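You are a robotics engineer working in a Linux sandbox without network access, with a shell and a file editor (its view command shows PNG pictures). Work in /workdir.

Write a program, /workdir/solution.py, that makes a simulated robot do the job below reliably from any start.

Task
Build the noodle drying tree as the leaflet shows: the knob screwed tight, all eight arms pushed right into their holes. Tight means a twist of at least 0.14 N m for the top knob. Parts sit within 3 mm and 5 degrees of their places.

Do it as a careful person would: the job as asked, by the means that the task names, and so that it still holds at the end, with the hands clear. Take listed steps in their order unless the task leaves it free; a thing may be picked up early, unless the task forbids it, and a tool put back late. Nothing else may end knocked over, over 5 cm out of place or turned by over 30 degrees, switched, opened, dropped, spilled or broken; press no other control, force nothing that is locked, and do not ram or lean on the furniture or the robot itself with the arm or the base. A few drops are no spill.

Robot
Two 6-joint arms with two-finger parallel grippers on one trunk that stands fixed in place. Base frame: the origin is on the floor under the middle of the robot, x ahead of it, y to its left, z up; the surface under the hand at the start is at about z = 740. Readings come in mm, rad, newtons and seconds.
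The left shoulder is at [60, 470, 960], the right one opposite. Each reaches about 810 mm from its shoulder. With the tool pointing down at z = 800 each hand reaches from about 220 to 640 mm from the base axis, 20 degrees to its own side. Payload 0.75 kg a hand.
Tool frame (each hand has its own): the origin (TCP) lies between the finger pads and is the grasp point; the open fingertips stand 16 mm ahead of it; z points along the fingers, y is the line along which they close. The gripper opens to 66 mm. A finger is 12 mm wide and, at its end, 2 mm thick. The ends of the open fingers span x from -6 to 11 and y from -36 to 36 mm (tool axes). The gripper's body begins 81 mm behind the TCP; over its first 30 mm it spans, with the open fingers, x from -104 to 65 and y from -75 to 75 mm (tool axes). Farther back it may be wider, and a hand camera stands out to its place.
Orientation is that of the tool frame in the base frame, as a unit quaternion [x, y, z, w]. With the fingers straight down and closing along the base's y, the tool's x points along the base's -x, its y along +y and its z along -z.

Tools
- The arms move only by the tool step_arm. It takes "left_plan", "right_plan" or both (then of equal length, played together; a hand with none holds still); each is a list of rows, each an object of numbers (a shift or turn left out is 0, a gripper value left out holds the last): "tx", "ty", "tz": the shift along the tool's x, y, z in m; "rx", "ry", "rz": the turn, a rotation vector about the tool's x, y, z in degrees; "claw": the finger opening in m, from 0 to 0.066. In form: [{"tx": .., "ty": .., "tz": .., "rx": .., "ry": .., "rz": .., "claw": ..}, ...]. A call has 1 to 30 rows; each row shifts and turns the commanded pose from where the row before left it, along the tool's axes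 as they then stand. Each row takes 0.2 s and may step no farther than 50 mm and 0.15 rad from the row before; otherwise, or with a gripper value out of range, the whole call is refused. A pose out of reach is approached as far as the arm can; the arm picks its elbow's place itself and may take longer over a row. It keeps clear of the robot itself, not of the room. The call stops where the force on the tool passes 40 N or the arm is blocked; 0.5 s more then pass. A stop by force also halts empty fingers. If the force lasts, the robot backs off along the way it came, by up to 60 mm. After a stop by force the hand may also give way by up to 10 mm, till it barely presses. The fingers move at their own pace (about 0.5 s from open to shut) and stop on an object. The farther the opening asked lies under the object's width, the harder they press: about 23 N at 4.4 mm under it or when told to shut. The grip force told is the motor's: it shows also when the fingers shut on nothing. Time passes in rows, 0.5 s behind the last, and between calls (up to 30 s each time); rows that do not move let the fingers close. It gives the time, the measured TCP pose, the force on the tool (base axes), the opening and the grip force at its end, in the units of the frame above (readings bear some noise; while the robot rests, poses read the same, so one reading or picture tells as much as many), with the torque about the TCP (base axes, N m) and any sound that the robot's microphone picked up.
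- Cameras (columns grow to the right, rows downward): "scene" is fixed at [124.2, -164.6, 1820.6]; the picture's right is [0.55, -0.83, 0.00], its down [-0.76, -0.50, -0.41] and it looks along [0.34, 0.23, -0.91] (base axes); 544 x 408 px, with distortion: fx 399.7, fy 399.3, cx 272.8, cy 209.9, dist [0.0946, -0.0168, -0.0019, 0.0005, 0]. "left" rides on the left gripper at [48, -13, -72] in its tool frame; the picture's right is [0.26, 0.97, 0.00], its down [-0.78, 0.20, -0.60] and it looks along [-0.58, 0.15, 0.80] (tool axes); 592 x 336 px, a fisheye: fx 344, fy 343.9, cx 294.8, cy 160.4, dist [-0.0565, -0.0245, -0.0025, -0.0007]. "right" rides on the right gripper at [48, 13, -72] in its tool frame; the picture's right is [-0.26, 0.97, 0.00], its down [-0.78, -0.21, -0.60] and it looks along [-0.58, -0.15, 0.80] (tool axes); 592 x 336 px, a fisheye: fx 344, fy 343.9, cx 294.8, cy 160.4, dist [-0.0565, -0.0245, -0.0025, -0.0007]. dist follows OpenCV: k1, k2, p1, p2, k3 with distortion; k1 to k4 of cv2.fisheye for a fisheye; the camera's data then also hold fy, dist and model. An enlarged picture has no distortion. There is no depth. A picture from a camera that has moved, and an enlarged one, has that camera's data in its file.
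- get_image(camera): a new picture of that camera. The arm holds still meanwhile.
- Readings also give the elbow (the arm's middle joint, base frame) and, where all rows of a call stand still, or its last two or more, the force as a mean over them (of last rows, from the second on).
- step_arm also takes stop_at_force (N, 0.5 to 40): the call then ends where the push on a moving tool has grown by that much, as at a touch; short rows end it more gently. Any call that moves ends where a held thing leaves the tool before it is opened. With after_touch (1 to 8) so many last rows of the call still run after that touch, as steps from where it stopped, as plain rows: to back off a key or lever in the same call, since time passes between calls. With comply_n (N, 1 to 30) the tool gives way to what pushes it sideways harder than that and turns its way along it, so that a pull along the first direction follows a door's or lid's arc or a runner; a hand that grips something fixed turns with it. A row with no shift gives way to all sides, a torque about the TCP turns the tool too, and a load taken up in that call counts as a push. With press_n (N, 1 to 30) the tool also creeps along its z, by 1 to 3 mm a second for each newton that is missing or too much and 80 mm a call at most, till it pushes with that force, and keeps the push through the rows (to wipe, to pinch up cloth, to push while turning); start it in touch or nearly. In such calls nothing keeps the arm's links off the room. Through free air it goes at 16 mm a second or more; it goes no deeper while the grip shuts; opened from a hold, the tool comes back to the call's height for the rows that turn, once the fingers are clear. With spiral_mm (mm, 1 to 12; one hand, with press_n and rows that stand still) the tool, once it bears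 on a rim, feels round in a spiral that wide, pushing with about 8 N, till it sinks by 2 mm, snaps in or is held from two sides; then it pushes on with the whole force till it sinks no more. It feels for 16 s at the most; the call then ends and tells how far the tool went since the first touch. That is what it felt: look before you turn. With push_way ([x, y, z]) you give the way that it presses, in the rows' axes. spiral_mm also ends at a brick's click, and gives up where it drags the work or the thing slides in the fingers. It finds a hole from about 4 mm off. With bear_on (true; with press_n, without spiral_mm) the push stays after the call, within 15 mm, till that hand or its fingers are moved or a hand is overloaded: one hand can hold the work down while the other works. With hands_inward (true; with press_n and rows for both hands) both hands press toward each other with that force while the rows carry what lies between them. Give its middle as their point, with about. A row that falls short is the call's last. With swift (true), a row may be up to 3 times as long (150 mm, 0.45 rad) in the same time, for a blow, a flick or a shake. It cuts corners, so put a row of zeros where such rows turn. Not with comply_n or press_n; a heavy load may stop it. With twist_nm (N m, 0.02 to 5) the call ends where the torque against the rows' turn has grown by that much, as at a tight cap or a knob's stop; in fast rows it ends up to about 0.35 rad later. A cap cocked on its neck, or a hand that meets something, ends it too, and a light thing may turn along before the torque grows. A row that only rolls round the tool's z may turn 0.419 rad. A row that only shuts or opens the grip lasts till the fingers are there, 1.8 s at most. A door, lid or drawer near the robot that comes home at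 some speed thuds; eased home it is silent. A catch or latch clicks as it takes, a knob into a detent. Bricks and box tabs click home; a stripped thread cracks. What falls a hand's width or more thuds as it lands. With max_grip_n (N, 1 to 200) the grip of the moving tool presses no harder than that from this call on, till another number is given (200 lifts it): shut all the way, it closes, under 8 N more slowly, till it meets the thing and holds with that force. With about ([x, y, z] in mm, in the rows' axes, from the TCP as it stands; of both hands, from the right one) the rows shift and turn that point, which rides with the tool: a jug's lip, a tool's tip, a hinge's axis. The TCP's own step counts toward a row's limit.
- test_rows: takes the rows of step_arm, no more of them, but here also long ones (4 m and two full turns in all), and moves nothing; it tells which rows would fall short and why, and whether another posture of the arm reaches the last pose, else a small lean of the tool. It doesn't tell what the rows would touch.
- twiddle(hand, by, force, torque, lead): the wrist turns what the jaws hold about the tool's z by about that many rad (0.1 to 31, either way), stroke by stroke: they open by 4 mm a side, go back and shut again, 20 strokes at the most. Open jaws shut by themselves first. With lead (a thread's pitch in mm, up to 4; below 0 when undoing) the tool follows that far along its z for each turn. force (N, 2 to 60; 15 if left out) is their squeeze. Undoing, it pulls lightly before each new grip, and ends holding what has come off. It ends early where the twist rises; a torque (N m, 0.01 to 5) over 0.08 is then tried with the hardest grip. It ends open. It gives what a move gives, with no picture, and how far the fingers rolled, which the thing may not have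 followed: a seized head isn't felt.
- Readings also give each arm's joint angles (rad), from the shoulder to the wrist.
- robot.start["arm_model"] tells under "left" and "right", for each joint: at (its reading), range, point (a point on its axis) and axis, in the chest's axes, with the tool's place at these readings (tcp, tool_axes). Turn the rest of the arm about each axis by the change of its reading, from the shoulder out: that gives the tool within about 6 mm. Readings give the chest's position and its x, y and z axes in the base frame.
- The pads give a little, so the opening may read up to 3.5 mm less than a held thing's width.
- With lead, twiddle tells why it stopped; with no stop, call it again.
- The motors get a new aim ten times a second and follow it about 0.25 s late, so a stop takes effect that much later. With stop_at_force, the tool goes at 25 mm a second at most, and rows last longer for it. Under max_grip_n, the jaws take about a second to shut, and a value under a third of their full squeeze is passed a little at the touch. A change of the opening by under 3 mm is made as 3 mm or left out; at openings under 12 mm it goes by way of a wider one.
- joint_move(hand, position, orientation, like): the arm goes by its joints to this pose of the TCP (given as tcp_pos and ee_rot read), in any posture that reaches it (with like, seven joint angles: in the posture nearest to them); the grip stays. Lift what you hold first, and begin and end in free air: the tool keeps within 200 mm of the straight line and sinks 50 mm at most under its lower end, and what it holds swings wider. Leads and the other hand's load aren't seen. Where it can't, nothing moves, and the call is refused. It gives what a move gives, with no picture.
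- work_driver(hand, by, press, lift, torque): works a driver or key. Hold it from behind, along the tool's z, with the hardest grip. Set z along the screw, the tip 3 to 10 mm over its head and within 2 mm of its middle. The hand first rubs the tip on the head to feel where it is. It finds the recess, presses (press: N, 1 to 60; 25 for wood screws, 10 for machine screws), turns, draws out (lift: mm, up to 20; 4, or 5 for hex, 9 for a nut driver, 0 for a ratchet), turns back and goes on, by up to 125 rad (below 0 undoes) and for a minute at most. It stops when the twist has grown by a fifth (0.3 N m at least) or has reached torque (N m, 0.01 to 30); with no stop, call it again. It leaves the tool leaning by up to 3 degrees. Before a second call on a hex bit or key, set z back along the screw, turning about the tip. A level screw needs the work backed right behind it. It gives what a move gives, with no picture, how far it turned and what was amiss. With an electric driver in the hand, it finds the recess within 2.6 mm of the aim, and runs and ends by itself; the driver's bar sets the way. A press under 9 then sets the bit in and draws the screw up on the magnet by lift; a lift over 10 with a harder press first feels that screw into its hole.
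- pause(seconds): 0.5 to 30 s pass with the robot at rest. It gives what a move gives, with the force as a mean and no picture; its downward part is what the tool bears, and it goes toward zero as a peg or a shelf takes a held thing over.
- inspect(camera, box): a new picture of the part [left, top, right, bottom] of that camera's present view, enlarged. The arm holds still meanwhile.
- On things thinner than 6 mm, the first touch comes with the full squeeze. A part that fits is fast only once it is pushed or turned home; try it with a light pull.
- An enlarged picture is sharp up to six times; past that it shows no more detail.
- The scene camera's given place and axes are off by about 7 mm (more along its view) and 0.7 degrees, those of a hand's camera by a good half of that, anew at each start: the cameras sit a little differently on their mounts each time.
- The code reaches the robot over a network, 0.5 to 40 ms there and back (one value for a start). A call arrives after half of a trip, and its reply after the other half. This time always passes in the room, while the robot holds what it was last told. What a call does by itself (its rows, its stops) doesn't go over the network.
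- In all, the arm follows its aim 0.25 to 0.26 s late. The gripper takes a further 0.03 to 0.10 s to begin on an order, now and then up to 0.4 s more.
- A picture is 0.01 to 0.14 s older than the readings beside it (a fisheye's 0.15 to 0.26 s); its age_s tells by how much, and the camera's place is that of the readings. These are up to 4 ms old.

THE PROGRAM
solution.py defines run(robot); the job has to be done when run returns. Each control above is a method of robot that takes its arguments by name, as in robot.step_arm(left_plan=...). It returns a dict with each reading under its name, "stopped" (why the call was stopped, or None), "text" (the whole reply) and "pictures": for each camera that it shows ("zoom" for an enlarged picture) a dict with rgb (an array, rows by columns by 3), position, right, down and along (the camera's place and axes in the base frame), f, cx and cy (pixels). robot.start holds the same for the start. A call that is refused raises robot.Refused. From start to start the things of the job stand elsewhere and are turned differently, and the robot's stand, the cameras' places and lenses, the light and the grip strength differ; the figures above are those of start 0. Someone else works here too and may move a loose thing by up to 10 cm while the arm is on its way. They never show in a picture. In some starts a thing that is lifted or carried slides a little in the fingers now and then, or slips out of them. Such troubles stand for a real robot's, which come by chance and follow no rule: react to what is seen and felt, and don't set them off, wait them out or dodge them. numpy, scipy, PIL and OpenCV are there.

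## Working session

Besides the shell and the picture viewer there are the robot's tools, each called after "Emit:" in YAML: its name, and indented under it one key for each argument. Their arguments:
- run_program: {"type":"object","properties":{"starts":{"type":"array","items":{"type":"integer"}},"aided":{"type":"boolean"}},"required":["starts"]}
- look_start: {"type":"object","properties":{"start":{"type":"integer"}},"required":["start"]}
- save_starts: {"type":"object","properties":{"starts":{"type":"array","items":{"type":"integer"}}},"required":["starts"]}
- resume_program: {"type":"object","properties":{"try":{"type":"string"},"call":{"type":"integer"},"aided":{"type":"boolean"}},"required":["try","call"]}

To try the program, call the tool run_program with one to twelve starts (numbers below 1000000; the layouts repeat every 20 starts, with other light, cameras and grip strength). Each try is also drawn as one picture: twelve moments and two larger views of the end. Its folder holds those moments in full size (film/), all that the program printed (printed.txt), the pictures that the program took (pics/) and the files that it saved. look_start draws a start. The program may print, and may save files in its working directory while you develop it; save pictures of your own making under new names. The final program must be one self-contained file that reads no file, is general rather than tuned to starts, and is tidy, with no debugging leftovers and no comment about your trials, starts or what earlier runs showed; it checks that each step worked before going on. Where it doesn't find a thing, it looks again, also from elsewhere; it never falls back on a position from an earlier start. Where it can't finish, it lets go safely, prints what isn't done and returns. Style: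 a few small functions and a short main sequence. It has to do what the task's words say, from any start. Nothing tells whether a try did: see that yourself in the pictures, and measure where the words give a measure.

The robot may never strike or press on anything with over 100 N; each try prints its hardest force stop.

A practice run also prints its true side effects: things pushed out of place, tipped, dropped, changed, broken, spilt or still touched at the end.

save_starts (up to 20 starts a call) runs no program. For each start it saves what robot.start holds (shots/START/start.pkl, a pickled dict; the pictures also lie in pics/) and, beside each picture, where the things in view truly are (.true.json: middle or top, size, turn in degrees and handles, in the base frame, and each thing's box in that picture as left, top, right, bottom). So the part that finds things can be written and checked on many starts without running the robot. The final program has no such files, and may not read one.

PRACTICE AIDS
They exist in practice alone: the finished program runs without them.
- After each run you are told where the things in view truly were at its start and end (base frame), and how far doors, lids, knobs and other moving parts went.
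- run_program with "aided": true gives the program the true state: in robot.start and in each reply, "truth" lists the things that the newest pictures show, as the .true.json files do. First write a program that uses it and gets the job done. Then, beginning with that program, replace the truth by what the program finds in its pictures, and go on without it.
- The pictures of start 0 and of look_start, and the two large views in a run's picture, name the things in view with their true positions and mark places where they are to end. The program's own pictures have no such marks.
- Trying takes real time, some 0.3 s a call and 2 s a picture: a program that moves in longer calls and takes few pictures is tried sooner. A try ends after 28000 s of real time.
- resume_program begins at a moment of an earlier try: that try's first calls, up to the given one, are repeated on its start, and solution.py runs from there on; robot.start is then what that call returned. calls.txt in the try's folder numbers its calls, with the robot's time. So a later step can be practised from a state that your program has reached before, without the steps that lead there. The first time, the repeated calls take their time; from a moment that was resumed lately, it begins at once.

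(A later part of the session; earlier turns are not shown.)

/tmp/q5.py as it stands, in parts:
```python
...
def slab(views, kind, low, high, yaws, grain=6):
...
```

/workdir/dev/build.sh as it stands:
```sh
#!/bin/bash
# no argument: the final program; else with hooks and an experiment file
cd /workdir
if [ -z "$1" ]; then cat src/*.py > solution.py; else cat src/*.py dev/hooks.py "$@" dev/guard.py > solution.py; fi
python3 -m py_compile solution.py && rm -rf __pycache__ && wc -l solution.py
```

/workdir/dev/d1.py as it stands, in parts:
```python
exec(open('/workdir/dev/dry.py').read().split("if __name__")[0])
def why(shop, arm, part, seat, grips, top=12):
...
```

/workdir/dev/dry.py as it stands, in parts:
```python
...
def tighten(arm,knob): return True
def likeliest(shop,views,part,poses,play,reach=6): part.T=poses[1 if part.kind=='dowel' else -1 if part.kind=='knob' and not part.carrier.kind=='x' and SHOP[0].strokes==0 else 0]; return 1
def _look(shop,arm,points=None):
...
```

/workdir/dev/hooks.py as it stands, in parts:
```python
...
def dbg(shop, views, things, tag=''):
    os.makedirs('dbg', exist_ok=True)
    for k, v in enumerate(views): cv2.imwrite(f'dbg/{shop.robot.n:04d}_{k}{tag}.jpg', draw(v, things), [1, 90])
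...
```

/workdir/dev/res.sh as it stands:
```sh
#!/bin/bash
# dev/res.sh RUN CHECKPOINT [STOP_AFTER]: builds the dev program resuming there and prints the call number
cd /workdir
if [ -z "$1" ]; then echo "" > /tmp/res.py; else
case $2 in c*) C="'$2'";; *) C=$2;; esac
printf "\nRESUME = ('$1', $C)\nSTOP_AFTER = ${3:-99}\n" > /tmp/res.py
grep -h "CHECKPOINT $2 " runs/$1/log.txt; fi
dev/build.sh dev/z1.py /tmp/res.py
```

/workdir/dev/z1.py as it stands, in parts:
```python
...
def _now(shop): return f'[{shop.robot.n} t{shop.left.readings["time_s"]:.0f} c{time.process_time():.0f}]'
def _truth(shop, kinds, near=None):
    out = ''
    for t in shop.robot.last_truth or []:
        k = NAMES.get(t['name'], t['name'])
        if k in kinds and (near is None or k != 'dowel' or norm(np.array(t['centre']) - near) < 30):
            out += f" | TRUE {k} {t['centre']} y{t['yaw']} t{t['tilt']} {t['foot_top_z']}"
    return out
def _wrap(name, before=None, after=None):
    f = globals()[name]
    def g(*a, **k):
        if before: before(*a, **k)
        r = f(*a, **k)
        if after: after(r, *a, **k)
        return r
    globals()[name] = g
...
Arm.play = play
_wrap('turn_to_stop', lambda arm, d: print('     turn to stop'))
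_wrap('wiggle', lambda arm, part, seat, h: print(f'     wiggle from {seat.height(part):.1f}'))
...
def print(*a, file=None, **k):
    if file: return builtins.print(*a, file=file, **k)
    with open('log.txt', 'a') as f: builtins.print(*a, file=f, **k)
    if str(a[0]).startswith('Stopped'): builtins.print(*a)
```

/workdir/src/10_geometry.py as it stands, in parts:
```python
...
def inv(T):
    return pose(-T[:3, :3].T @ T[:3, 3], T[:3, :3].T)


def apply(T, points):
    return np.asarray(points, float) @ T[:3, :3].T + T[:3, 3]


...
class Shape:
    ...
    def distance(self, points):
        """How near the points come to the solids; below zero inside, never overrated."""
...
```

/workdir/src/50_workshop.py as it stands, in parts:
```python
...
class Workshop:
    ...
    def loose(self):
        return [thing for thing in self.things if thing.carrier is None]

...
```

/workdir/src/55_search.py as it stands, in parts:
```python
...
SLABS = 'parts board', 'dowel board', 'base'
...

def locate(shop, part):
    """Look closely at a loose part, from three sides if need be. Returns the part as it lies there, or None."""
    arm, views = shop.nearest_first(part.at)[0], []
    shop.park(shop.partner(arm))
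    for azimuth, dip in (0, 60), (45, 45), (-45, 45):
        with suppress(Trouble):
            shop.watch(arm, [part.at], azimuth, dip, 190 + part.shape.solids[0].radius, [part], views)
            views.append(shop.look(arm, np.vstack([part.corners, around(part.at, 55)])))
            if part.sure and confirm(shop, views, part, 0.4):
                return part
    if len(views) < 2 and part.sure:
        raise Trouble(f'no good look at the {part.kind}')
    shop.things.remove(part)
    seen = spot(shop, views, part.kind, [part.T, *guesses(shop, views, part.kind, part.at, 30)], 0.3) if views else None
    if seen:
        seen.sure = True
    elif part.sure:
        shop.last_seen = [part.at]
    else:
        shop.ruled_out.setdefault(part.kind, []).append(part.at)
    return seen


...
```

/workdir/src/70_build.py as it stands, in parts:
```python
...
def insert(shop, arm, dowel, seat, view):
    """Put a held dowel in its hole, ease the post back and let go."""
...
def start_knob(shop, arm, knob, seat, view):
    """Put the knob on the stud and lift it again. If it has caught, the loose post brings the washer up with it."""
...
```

View /tmp/a.png

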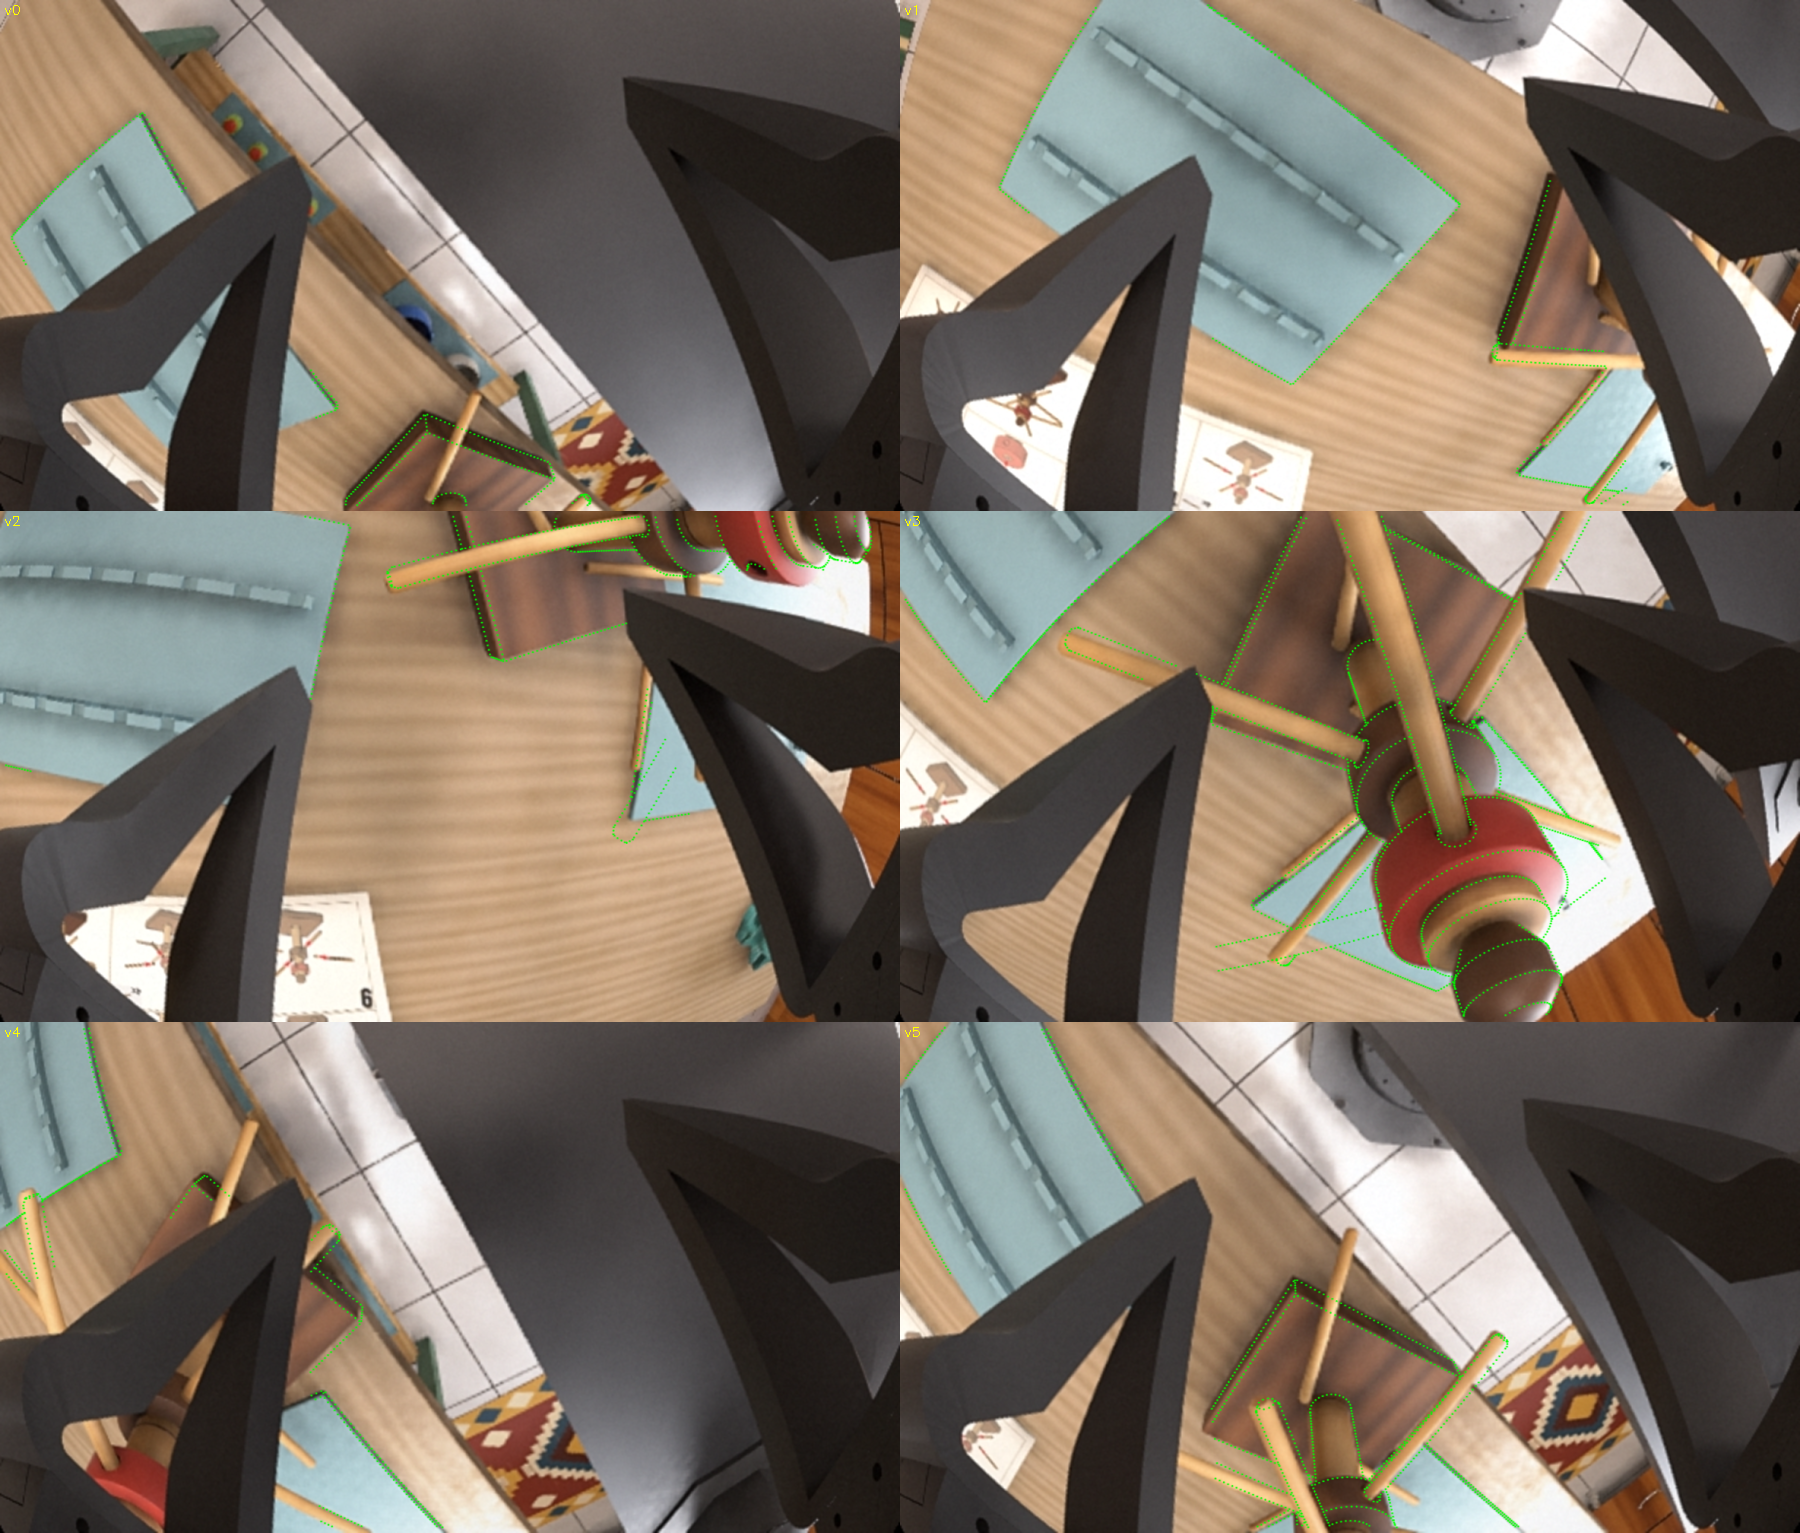

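```bash
cd /workdir && cat > /tmp/ed.py <<'EOF'
import sys; sys.path.insert(0,'dev'); from sub import sub
sub('55', '''def locate(shop, part):''', '''def is_phantom(shop, part):
    """Whether a part would lie within a board or the base, whose edges look like those of a rod."""
    return any(slab.shape.distance(apply(inv(slab.T), [part.at])) < -1 for slab in shop.loose() if slab.kind in SLABS)


def locate(shop, part):''')
EOF
python3 /tmp/ed.py; grep -n "def locate(shop" -A26 src/55_search.py; for r in 40 47 49; do echo == $r; grep -B22 -A22 "did not go in" runs/096_start$r/log.txt | grep -v "fit height\|fit locate\|fit take\|fit see" | cut -c1-180; done
```

```text
177:def locate(shop, part):
178-    """Look closely at a loose part, from three sides if need be. Returns the part as it lies there, or None."""
179-    arm, views = shop.nearest_first(part.at)[0], []
180-    shop.park(shop.partner(arm))
181-    for azimuth, dip in (0, 60), (45, 45), (-45, 45):
182-        with suppress(Trouble):
183-            shop.watch(arm, [part.at], azimuth, dip, 190 + part.shape.solids[0].radius, [part], views)
184-            views.append(shop.look(arm, np.vstack([part.corners, around(part.at, 55)])))
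185-            if part.sure and confirm(shop, views, part, 0.4):
186-                return part
187-    if len(views) < 2 and part.sure:
188-        raise Trouble(f'no good look at the {part.kind}')
189-    shop.things.remove(part)
190-    seen = spot(shop, views, part.kind, [part.T, *guesses(shop, views, part.kind, part.at, 30)], 0.3) if views else None
191-    if seen:
192-        seen.sure = True
193-    elif part.sure:
194-        shop.last_seen = [part.at]
195-    else:
196-        shop.ruled_out.setdefault(part.kind, []).append(part.at)
197-    return seen
198-
199-
200-def find(shop, kind):
201-    """A loose part of that kind: one that is known, else one near the last place, else one anywhere on the table."""
202-    def known():
203-        parts = sorted((part for part in shop.loose() if part.kind == kind), key=lambda part: (part.attempts // 2, not part.sure, -part.at[1]))
== 40
       fit regrip knob 0.61 d [-0.34 -1.16 -0.25] [ 0.01 -0.01 -0.  ]
       fit regrip knob 0.59 d [-0.01  0.52  0.6 ] [0.02 0.05 0.01]
       fit regrip knob 0.63 d [ 0.26 -0.36 -0.11] [-0.01 -0.   -0.  ]
       fit regrip knob 0.58 d [0.23 0.02 0.24] [ 0.   -0.02 -0.  ]
     screwed [0.05 0.18 0.26] [421.78  90.03 994.26]
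[677 t1235 c71] seated knob True [0. 0. 0.]  | TRUE post [425.0, 89.0, 862.0] y-102.0 t0 [748.0, 977.0] | TRUE knob [425.0, 89.0, 984.0] y-128.0 t0 [970.0, 999.0]
CHECKPOINT 9 at call 677 t=1235 cpu=71
[684 t1250 c71] locate dowel [541.08 -83.87 762.99] z[1.   0.02 0.  ] yaw 90.9  | TRUE dowel [544.0, -85.0, 762.0] y1.0 t0 [758.0, 767.0]
[684 t1250 c72] take dowel right lean 90 h 4 open 25 at [541.08 -83.87 762.99]
     gap 7.7 miss [ 0.19 -0.    0.11] [-0.18 -0.41 -0.01]
       fit sight base 0.67 d [-1.57  1.42  0.38] [ 0.    0.   -1.82] | dowel 0.86 d [-0.32  0.24  0.57] [-0.03 -0.17  0.32]
[722 t1308 c74]   height 15.8 off [1.29 3.01] tilt [ 0.06 -0.29] TRUE h 15.1 dz -2.0 hub [425.0, 89.0, 884.0] y167.0 dowel y-12.0 t45 
[725 t1312 c74]   height 16.1 off [0.91 1.62] tilt [-1.2  -0.39] TRUE h 15.5 dz 1.0 hub [422.0, 89.0, 884.0] y166.0 dowel y-13.0 t45 
[728 t1315 c74]   height 14.5 off [-0.28  0.43] tilt [-1.52 -0.72] TRUE h 14.8 dz 2.0 hub [421.0, 88.0, 884.0] y166.0 dowel y-14.0 t46 
[731 t1319 c75]   height 14.8 off [-1.54 -0.53] tilt [ 1.46 -0.51] TRUE h 14.5 dz -1.0 hub [428.0, 88.0, 884.0] y167.0 dowel y-14.0 t45 
[734 t1323 c75]   height 11.7 off [ 1.7  -0.66] tilt [-0.19 -0.5 ] TRUE h 11.2 dz -2.0 hub [424.0, 88.0, 884.0] y167.0 dowel y-13.0 t45 
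[737 t1326 c75]   height 8.0 off [ 0.71 -0.23] tilt [-1.2  -0.52] TRUE h 7.1 dz 1.0 hub [422.0, 88.0, 884.0] y167.0 dowel y-12.0 t46 
[740 t1330 c76]   height 3.0 off [-0.52  0.19] tilt [-1.49 -0.68] TRUE h 3.1 dz 2.0 hub [421.0, 88.0, 884.0] y167.0 dowel y-13.0 t46 
[743 t1334 c76]   height 3.5 off [-1.44  0.26] tilt [ 1.54 -0.53] TRUE h 2.9 dz -1.0 hub [428.0, 88.0, 884.0] y167.0 dowel y-12.0 t45 
Trying again: the dowel did not go in.
     at counted>mount>seat_part>insert>back_out
[751 t1350 c76] base [422.72  89.95 756.19] z[-0. -0.  1.] yaw 78.8  | TRUE base [425.0, 89.0, 756.0] y-11.0 t0 [740.0, 772.0]
       fit sight base 0.73 d [-2.31 -0.24 -0.01] [-0.   -0.   -0.15] | dowel 0.86 d [-0.16  0.44 -0.42] [-0.   -0.06 -0.08]
[775 t1393 c78]   height 18.8 off [3.83 0.66] tilt [-1.15 -0.2 ] TRUE h 18.8 dz -2.0 hub [422.0, 89.0, 884.0] y168.0 dowel y-11.0 t44 
[778 t1396 c79]   height 18.5 off [1.61 0.38] tilt [-1.37 -0.09] TRUE h 18.0 dz 0.0 hub [422.0, 89.0, 884.0] y168.0 dowel y-12.0 t44 
[781 t1400 c79]   height 18.2 off [1.22 0.32] tilt [-1.52 -0.19] TRUE h 18.2 dz 1.0 hub [421.0, 89.0, 884.0] y167.0 dowel y-12.0 t44 
[784 t1403 c79]   height 17.8 off [ 1.17 -0.14] tilt [-1.73 -0.43] TRUE h 18.4 dz 1.0 hub [421.0, 89.0, 884.0] y167.0 dowel y-12.0 t44 
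[795 t1419 c79]   height 17.5 off [0.76 4.25] tilt [-0.19 -0.41] TRUE h 18.6 dz -1.0 hub [424.0, 88.0, 884.0] y167.0 dowel y-11.0 t43 
[798 t1423 c80]   height 15.3 off [0.49 0.02] tilt [-0.68 -0.47] TRUE h 14.5 dz 0.0 hub [425.0, 88.0, 884.0] y167.0 dowel y-13.0 t44 
[801 t1426 c80]   height 11.7 off [-0.65 -0.61] tilt [-0.17 -0.51] TRUE h 12.4 dz 0.0 hub [424.0, 88.0, 884.0] y167.0 dowel y-13.0 t44 
[804 t1430 c80]   height 5.0 off [-0.62 -0.91] tilt [-0.07 -0.43] TRUE h 5.1 dz 0.0 hub [425.0, 88.0, 884.0] y167.0 dowel y-13.0 t44 
[807 t1433 c81]   height -0.3 off [0.79 0.07] tilt [-1.52 -0.37] TRUE h -0.2 dz 1.0 hub [421.0, 89.0, 884.0] y168.0 dowel y-12.0 t44 
[822 t1459 c82] seated dowel True [ 2.67  0.4  -0.15] TRUE h 0.6 dz -3.0 hub [424.0, 89.0, 884.0] y169.0 dowel y-11.0 t44 ALL d-11:0.6 YAW squa:0 dark:0 red :0 top :-26
CHECKPOINT 10 at call 822 t=1459 cpu=82
[829 t1476 c83] locate dowel [ 541.63 -118.7   762.8 ] z[1.   0.01 0.  ] yaw -89.2  | TRUE dowel [544.0, -120.0, 762.0] y1.0 t0 [758.0, 767.0]
[829 t1476 c83] take dowel right lean 55 h 20 open 25 at [ 541.63 -118.7   762.8 ]
     gap 7.7 miss [-0.9   0.   -0.18] [-1.1  -0.23 -0.13]
[846 t1507 c85] take dowel left lean 60 h 27 open 25 at [ 530.71   -1.47 1027.36]
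== 47
[1045 t1902 c101]   height 14.2 off [-0.29  0.07] tilt [ 0.03 -0.43] TRUE h 13.8 dz 0.0 hub [362.0, -60.0, 948.0] y-127.0 dowel y7.0 t45 
[1048 t1906 c101]   height 7.5 off [-0.52  0.65] tilt [ 0.09 -0.38] TRUE h 7.8 dz 0.0 hub [362.0, -60.0, 948.0] y-126.0 dowel y7.0 t45 
[1051 t1909 c101]   height 2.1 off [-0.3   0.24] tilt [-0.18 -0.31] TRUE h 1.7 dz 1.0 hub [361.0, -59.0, 948.0] y-126.0 dowel y7.0 t45 
[1054 t1912 c102]   height -0.5 off [0.64 0.34] tilt [-0.49 -0.57] TRUE h -0.3 dz 0.0 hub [360.0, -60.0, 948.0] y-126.0 dowel y7.0 t45 
[1069 t1937 c103] seated dowel True [ 2.44 -1.24  0.99] TRUE h 0.9 dz -3.0 hub [362.0, -60.0, 948.0] y-126.0 dowel y8.0 t43 ALL d-127:-0.6 d-38:0.0 d52:-0.8 d142:-0.8 r8:0.9 YAW da
CHECKPOINT 14 at call 1069 t=1937 cpu=103
[1073 t1944 c104] locate dowel [ 497.83 -350.64  763.41] z[1.   0.04 0.  ] yaw -87.5  | TRUE dowel [490.0, -354.0, 762.0] y2.0 t0 [758.0, 767.0]
[1073 t1944 c104] take dowel right lean 60 h 7 open 25 at [ 497.83 -350.64  763.41]
     gap 7.8 miss [0.01 0.   0.88] [-0.07 -0.2   0.14]
       fit sight base 0.67 d [ 0.32 -0.73  0.04] [-0.    0.   -0.06] | dowel 0.89 d [ 0.19  0.03 -0.  ] [-0.   -0.   -0.15]
[1108 t1999 c106]   height 16.7 off [ 0.2  -1.35] tilt [0.63 0.35] TRUE h 17.0 dz -1.0 hub [364.0, -57.0, 948.0] y-127.0 dowel y-82.0 t14 
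[1111 t2003 c106]   height 16.9 off [ 1.23 -1.87] tilt [0.89 1.29] TRUE h 17.0 dz 0.0 hub [365.0, -54.0, 948.0] y-126.0 dowel y-82.0 t15 
[1114 t2006 c106]   height 16.6 off [ 1.03 -1.73] tilt [0.71 1.93] TRUE h 16.5 dz 0.0 hub [364.0, -52.0, 949.0] y-124.0 dowel y-80.0 t16 
[1121 t2017 c107]   height 14.6 off [-0.37 -1.7 ] tilt [0.32 0.07] TRUE h 13.5 dz -1.0 hub [363.0, -59.0, 948.0] y-124.0 dowel y-80.0 t14 
[1124 t2020 c107]   height 6.7 off [0.05 0.22] tilt [0.34 0.06] TRUE h 7.6 dz -1.0 hub [363.0, -58.0, 948.0] y-125.0 dowel y-78.0 t15 
[1127 t2024 c107]   height 5.6 off [ 2.11 -0.13] tilt [0.5  1.57] TRUE h 5.7 dz -2.0 hub [363.0, -53.0, 949.0] y-125.0 dowel y-79.0 t15 
[1130 t2028 c108]   height 10.1 off [0.35 0.66] tilt [ 0.45 -0.2 ] TRUE h 9.6 dz -1.0 hub [363.0, -60.0, 948.0] y-126.0 dowel y-79.0 t15 
[1133 t2031 c108]   height 5.6 off [1.3  0.45] tilt [0.24 0.33] TRUE h 5.3 dz -2.0 hub [362.0, -58.0, 948.0] y-128.0 dowel y-79.0 t15 
[1136 t2035 c108]   height 5.0 off [ 3.  -0.2] tilt [0.68 2.08] TRUE h 4.1 dz -2.0 hub [364.0, -52.0, 949.0] y-127.0 dowel y-80.0 t15 
Trying again: the dowel did not go in.
     at counted>mount>seat_part>insert>back_out
[1144 t2053 c108] base [368.87 -55.39 756.11] z[-0.  0.  1.] yaw 54.0  | TRUE base [362.0, -59.0, 756.0] y144.0 t0 [740.0, 772.0]
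       fit sight base 0.68 d [-0.66 -0.6  -0.01] [ 0.    0.   -0.26] | dowel 0.91 d [ 0.55  0.11 -0.14] [1.66 0.27 1.13]
[1170 t2099 c110]   height 16.4 off [1.03 0.44] tilt [0.27 0.56] TRUE h 16.0 dz -1.0 hub [363.0, -57.0, 948.0] y-128.0 dowel y-82.0 t15 
[1173 t2102 c111]   height 16.3 off [0.86 1.02] tilt [0.04 1.28] TRUE h 16.0 dz 1.0 hub [362.0, -54.0, 948.0] y-128.0 dowel y-82.0 t15 
[1176 t2105 c111]   height 16.6 off [1.48 0.98] tilt [-0.11  2.01] TRUE h 16.0 dz 1.0 hub [361.0, -52.0, 948.0] y-128.0 dowel y-83.0 t15 
[1184 t2117 c111]   height 15.1 off [ 0.19 -2.41] tilt [0.25 0.13] TRUE h 14.6 dz 0.0 hub [363.0, -58.0, 948.0] y-128.0 dowel y-83.0 t14 
[1187 t2121 c112]   height 12.6 off [ 0.48 -1.92] tilt [0.13 0.14] TRUE h 11.8 dz -1.0 hub [362.0, -58.0, 948.0] y-129.0 dowel y-82.0 t15 
[1190 t2124 c112]   height 7.0 off [-0.39 -0.9 ] tilt [-0.02  0.12] TRUE h 6.8 dz 0.0 hub [362.0, -58.0, 948.0] y-130.0 dowel y-81.0 t15 
[1193 t2128 c112]   height 2.5 off [0.72 0.52] tilt [0.   0.87] TRUE h 1.7 dz 0.0 hub [362.0, -56.0, 948.0] y-129.0 dowel y-82.0 t15 
[1196 t2131 c112]   height -0.2 off [1.36 0.82] tilt [-0.21  1.2 ] TRUE h -0.4 dz 0.0 hub [361.0, -55.0, 948.0] y-129.0 dowel y-83.0 t15 
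[1212 t2162 c114] seated dowel True [3.76 0.8  0.51] TRUE h -0.4 dz -3.0 hub [362.0, -58.0, 948.0] y-129.0 dowel y-83.0 t16 ALL d-126:0.4 d-37:0.2 d53:-0.6 d143:-0.6 r-83:-0.4 r5:1
CHECKPOINT 15 at call 1212 t=2162 cpu=114
[1216 t2168 c114] locate dowel [ 499.69 -385.57  762.89] z[1.   0.04 0.  ] yaw -87.5  | TRUE dowel [492.0, -389.0, 762.0] y2.0 t0 [758.0, 767.0]
[1216 t2168 c116] take dowel right lean 70 h 27 open 25 at [ 499.69 -385.57  762.89]
     gap 7.8 miss [0.51 0.   0.79] [-0.06 -0.02  0.14]
[1235 t2202 c117] take dowel left lean 60 h 35 open 25 at [ 478.     -0.9  1027.03]
== 49
       fit regrip knob 0.67 d [1.82 0.62 0.15] [-0.08 -0.14  0.08]
       fit regrip knob 0.68 d [ 0.72 -0.84  0.35] [-0.03 -0.09  0.02]
       fit regrip knob 0.64 d [ 0.48 -0.35  1.16] [-0.04 -0.11  0.03]
       fit regrip knob 0.64 d [ 0.08 -1.41  0.53] [-0.07 -0.09  0.04]
     screwed [ 0.05 -0.05  0.33] [340.84  26.1  993.19]
[653 t1210 c70] seated knob True [0. 0. 0.]  | TRUE post [336.0, 22.0, 862.0] y-166.0 t0 [748.0, 977.0] | TRUE knob [335.0, 22.0, 984.0] y85.0 t0 [970.0, 999.0]
CHECKPOINT 9 at call 653 t=1210 cpu=70
[659 t1226 c70] locate dowel [ 395.18 -117.21  762.  ] z[1.   0.05 0.  ] yaw 92.7  | TRUE dowel [390.0, -121.0, 762.0] y3.0 t0 [758.0, 767.0]
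[659 t1226 c71] take dowel right lean 90 h 4 open 25 at [ 395.18 -117.21  762.  ]
     gap 7.7 miss [-1.18  0.   -0.86] [-0.5  -0.8   0.06]
       fit sight base 0.83 d [-1.34 -1.34  0.92] [-0.   -0.   -0.04] | dowel 0.81 d [-1.79 -0.38 -0.12] [ 0.08 -0.27 -0.1 ]
[696 t1285 c73]   height 17.2 off [0.87 1.85] tilt [-0.07  0.06] TRUE h 17.5 dz -1.0 hub [335.0, 22.0, 884.0] y104.0 dowel y16.0 t61 
[699 t1288 c73]   height 16.9 off [1.52 1.45] tilt [-1.26 -0.54] TRUE h 16.2 dz 1.0 hub [333.0, 21.0, 884.0] y104.0 dowel y15.0 t61 
[702 t1292 c73]   height 14.9 off [ 0.18 -0.76] tilt [-1.43 -0.62] TRUE h 14.0 dz 3.0 hub [332.0, 21.0, 884.0] y105.0 dowel y14.0 t62 
[705 t1295 c74]   height 8.2 off [ 0.14 -0.24] tilt [-1.65 -0.71] TRUE h 7.0 dz 2.0 hub [332.0, 21.0, 885.0] y105.0 dowel y15.0 t62 
[708 t1299 c74]   height 11.7 off [0.76 0.58] tilt [-0.05  0.01] TRUE h 11.4 dz -1.0 hub [335.0, 22.0, 884.0] y105.0 dowel y16.0 t61 
[711 t1303 c74]   height 8.8 off [ 1.91 -0.86] tilt [-1.59 -0.32] TRUE h 8.2 dz 1.0 hub [332.0, 22.0, 884.0] y106.0 dowel y16.0 t61 
[714 t1307 c75]   height 13.5 off [0.82 0.01] tilt [-0.12  0.09] TRUE h 12.6 dz -1.0 hub [335.0, 22.0, 884.0] y105.0 dowel y17.0 t61 
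[717 t1310 c75]   height 10.5 off [ 2.63 -0.63] tilt [-1.6  -0.32] TRUE h 9.8 dz 0.0 hub [332.0, 21.0, 884.0] y106.0 dowel y16.0 t62 
Trying again: the dowel did not go in.
     at counted>mount>seat_part>insert>back_out
[726 t1328 c75] base [342.13  25.14 756.4 ] z[-0. -0.  1.] yaw 15.5  | TRUE base [336.0, 21.0, 756.0] y-165.0 t0 [740.0, 772.0]
       fit sight base 0.75 d [-2.58 -0.56  0.66] [ 0.   -0.   -0.06] | dowel 0.82 d [0.11 0.19 0.19] [-0.2   0.74 -0.27]
[752 t1375 c78]   height 16.5 off [ 1.35 -0.69] tilt [-0.71  0.08] TRUE h 16.1 dz 0.0 hub [334.0, 22.0, 884.0] y106.0 dowel y17.0 t61 
[755 t1378 c78]   height 13.7 off [ 0.82 -0.37] tilt [-1.24  0.06] TRUE h 12.9 dz 1.0 hub [333.0, 22.0, 884.0] y106.0 dowel y17.0 t61 
[758 t1382 c78]   height 8.4 off [0.87 0.55] tilt [-1.57 -0.2 ] TRUE h 7.2 dz 2.0 hub [332.0, 21.0, 884.0] y106.0 dowel y17.0 t61 
[761 t1385 c79]   height 1.1 off [-0.05  0.6 ] tilt [-1.7 -0.1] TRUE h 0.3 dz 2.0 hub [332.0, 22.0, 885.0] y106.0 dowel y17.0 t61 
[776 t1413 c80] seated dowel True [ 3.32 -0.91  0.72] TRUE h -0.7 dz -3.0 hub [335.0, 22.0, 884.0] y106.0 dowel y17.0 t61 ALL d16:-0.7 YAW dark:1 red :1 top :-18
CHECKPOINT 10 at call 776 t=1413 cpu=80
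[783 t1430 c81] locate dowel [ 396.97 -152.96  763.44] z[1.   0.05 0.  ] yaw 92.6  | TRUE dowel [392.0, -155.0, 762.0] y3.0 t0 [758.0, 767.0]
[783 t1430 c81] take dowel right lean 60 h 20 open 25 at [ 396.97 -152.96  763.44]
     gap 7.7 miss [-0.22  0.   -0.97] [0.23 0.37 0.12]
       fit sight base 0.80 d [-1.33 -0.63  0.15] [0.   0.   0.09] | dowel 0.84 d [-0.27 -0.7   0.25] [-0.38 -0.13 -0.23]
[825 t1504 c84]   height 15.5 off [0.01 0.29] tilt [-0.02  0.45] TRUE h 14.5 dz 0.0 hub [335.0, 22.0, 884.0] y107.0 dowel y-73.0 t15 
[828 t1507 c84]   height 12.0 off [-1.02 -0.02] tilt [-0.1   0.24] TRUE h 12.3 dz 1.0 hub [335.0, 22.0, 884.0] y107.0 dowel y-73.0 t16 
[831 t1510 c84]   height 5.0 off [-0.73  0.11] tilt [-0.03  0.26] TRUE h 5.0 dz 0.0 hub [335.0, 22.0, 884.0] y107.0 dowel y-73.0 t16 
[834 t1514 c85]   height -0.4 off [ 0.17 -0.51] tilt [-0.43  0.79] TRUE h -0.4 dz 0.0 hub [334.0, 23.0, 884.0] y107.0 dowel y-73.0 t16 
```

```bash
cd /workdir && cat > /tmp/ed.py <<'EOF'
import sys; sys.path.insert(0,'dev'); from sub import sub
sub('55', '''    if seen:
        seen.sure = True
    elif part.sure:
        shop.last_seen = [part.at]
    else:
        shop.ruled_out.setdefault(part.kind, []).append(part.at)
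    return seen
''', '''    if seen and not is_phantom(shop, seen):
        seen.sure = True
        return seen
    if seen:
        shop.things.remove(seen)
    if part.sure:
        shop.last_seen = [part.at]
    else:
        shop.ruled_out.setdefault(part.kind, []).append(part.at)
    return None
''')
sub('/workdir/dev/dry.py', "def likeliest(shop,views,part,poses,play,reach=6): part.T=poses[1 if part.kind=='dowel' else", "def likeliest(shop,views,part,poses,play,reach=6): part.T=poses[1 if part.kind=='dowel' or traceback.extract_stack()[-2].name=='start_knob' else")
sub('/workdir/dev/z1.py', "_wrap('turn_to_stop',", """_likeliest = likeliest
def likeliest(shop, views, part, poses, play, reach=6.0):
    r = _likeliest(shop, views, part, poses, play, reach)
    if traceback.extract_stack()[-2].name == 'start_knob':
        print(_now(shop), f'  catch: rise {poses[1][2, 3] - poses[0][2, 3]:.1f} washer {part.at - poses[0][:3, 3]} share {r:.2f}', _truth(shop, ['washer', 'knob'])); dbg(shop, views, [part], '_catch')
    return r
_wrap('turn_to_stop',""")
EOF
python3 /tmp/ed.py
ls /tmp/sur*.pkl | wc -l; time STOP=1 python3 dev/dry.py 6 11 12 7 2>&1 | cut -c1-330
```

```text
20
6: cpu 53 moves 394 looks 180 swings 178 lpo lpo llo lda lsh lre lwa lkn ldo rdo rdo ldo rdo rdo rdo ldo rdo (45/-15/0.5) rdo (35/-0/0.3) last: ['done last check of the arms']
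   spot [509.52  65.15 756.  ] -> [379.52  95.15 756.  ] L 493 R 649 []
11: cpu 59 moves 397 looks 180 swings 182 lpo lpo llo lda lsh lre lwa lkn rdo rdo rdo ldo rdo rdo rdo ldo rdo (35/-15/0.3) rdo (35/-0/0.3) last: ['done last check of the arms']
   spot [458.12   2.26 756.  ] -> [338.12  32.26 756.  ] L 519 R 574 []
12: cpu 50 moves 394 looks 180 swings 179 lpo lpo llo lda lsh lre lwa lkn rdo rdo rdo ldo rdo rdo rdo ldo rdo (35/-15/0.3) rdo (35/-0/0.3) last: ['done last check of the arms']
   spot [589.7   33.78 756.  ] -> [369.7   53.78 756.  ] L 519 R 608 []
7: cpu 50 moves 411 looks 185 swings 194 lpo rpo llo lda lsh lre lwa lkn rkn rdo rdo ldo rdo rdo rdo rdo rdo ldo (35/0/0.3) rdo (35/-0/0.3) last: ['done last check of the arms']
   spot [579.28  -8.18 756.  ] -> [359.28 -48.18 756.  ] L 598 R 517 []
real	1m51.054s
user	3m33.006s
sys	0m0.279s
```

```bash
cd /workdir && rm -rf bak/src11b && cp -r src bak/src12 && dev/res.sh && df -h /workdir | tail -1
```

```text
2325 solution.py
/dev/vda        252G   16G   66G  19% /
```

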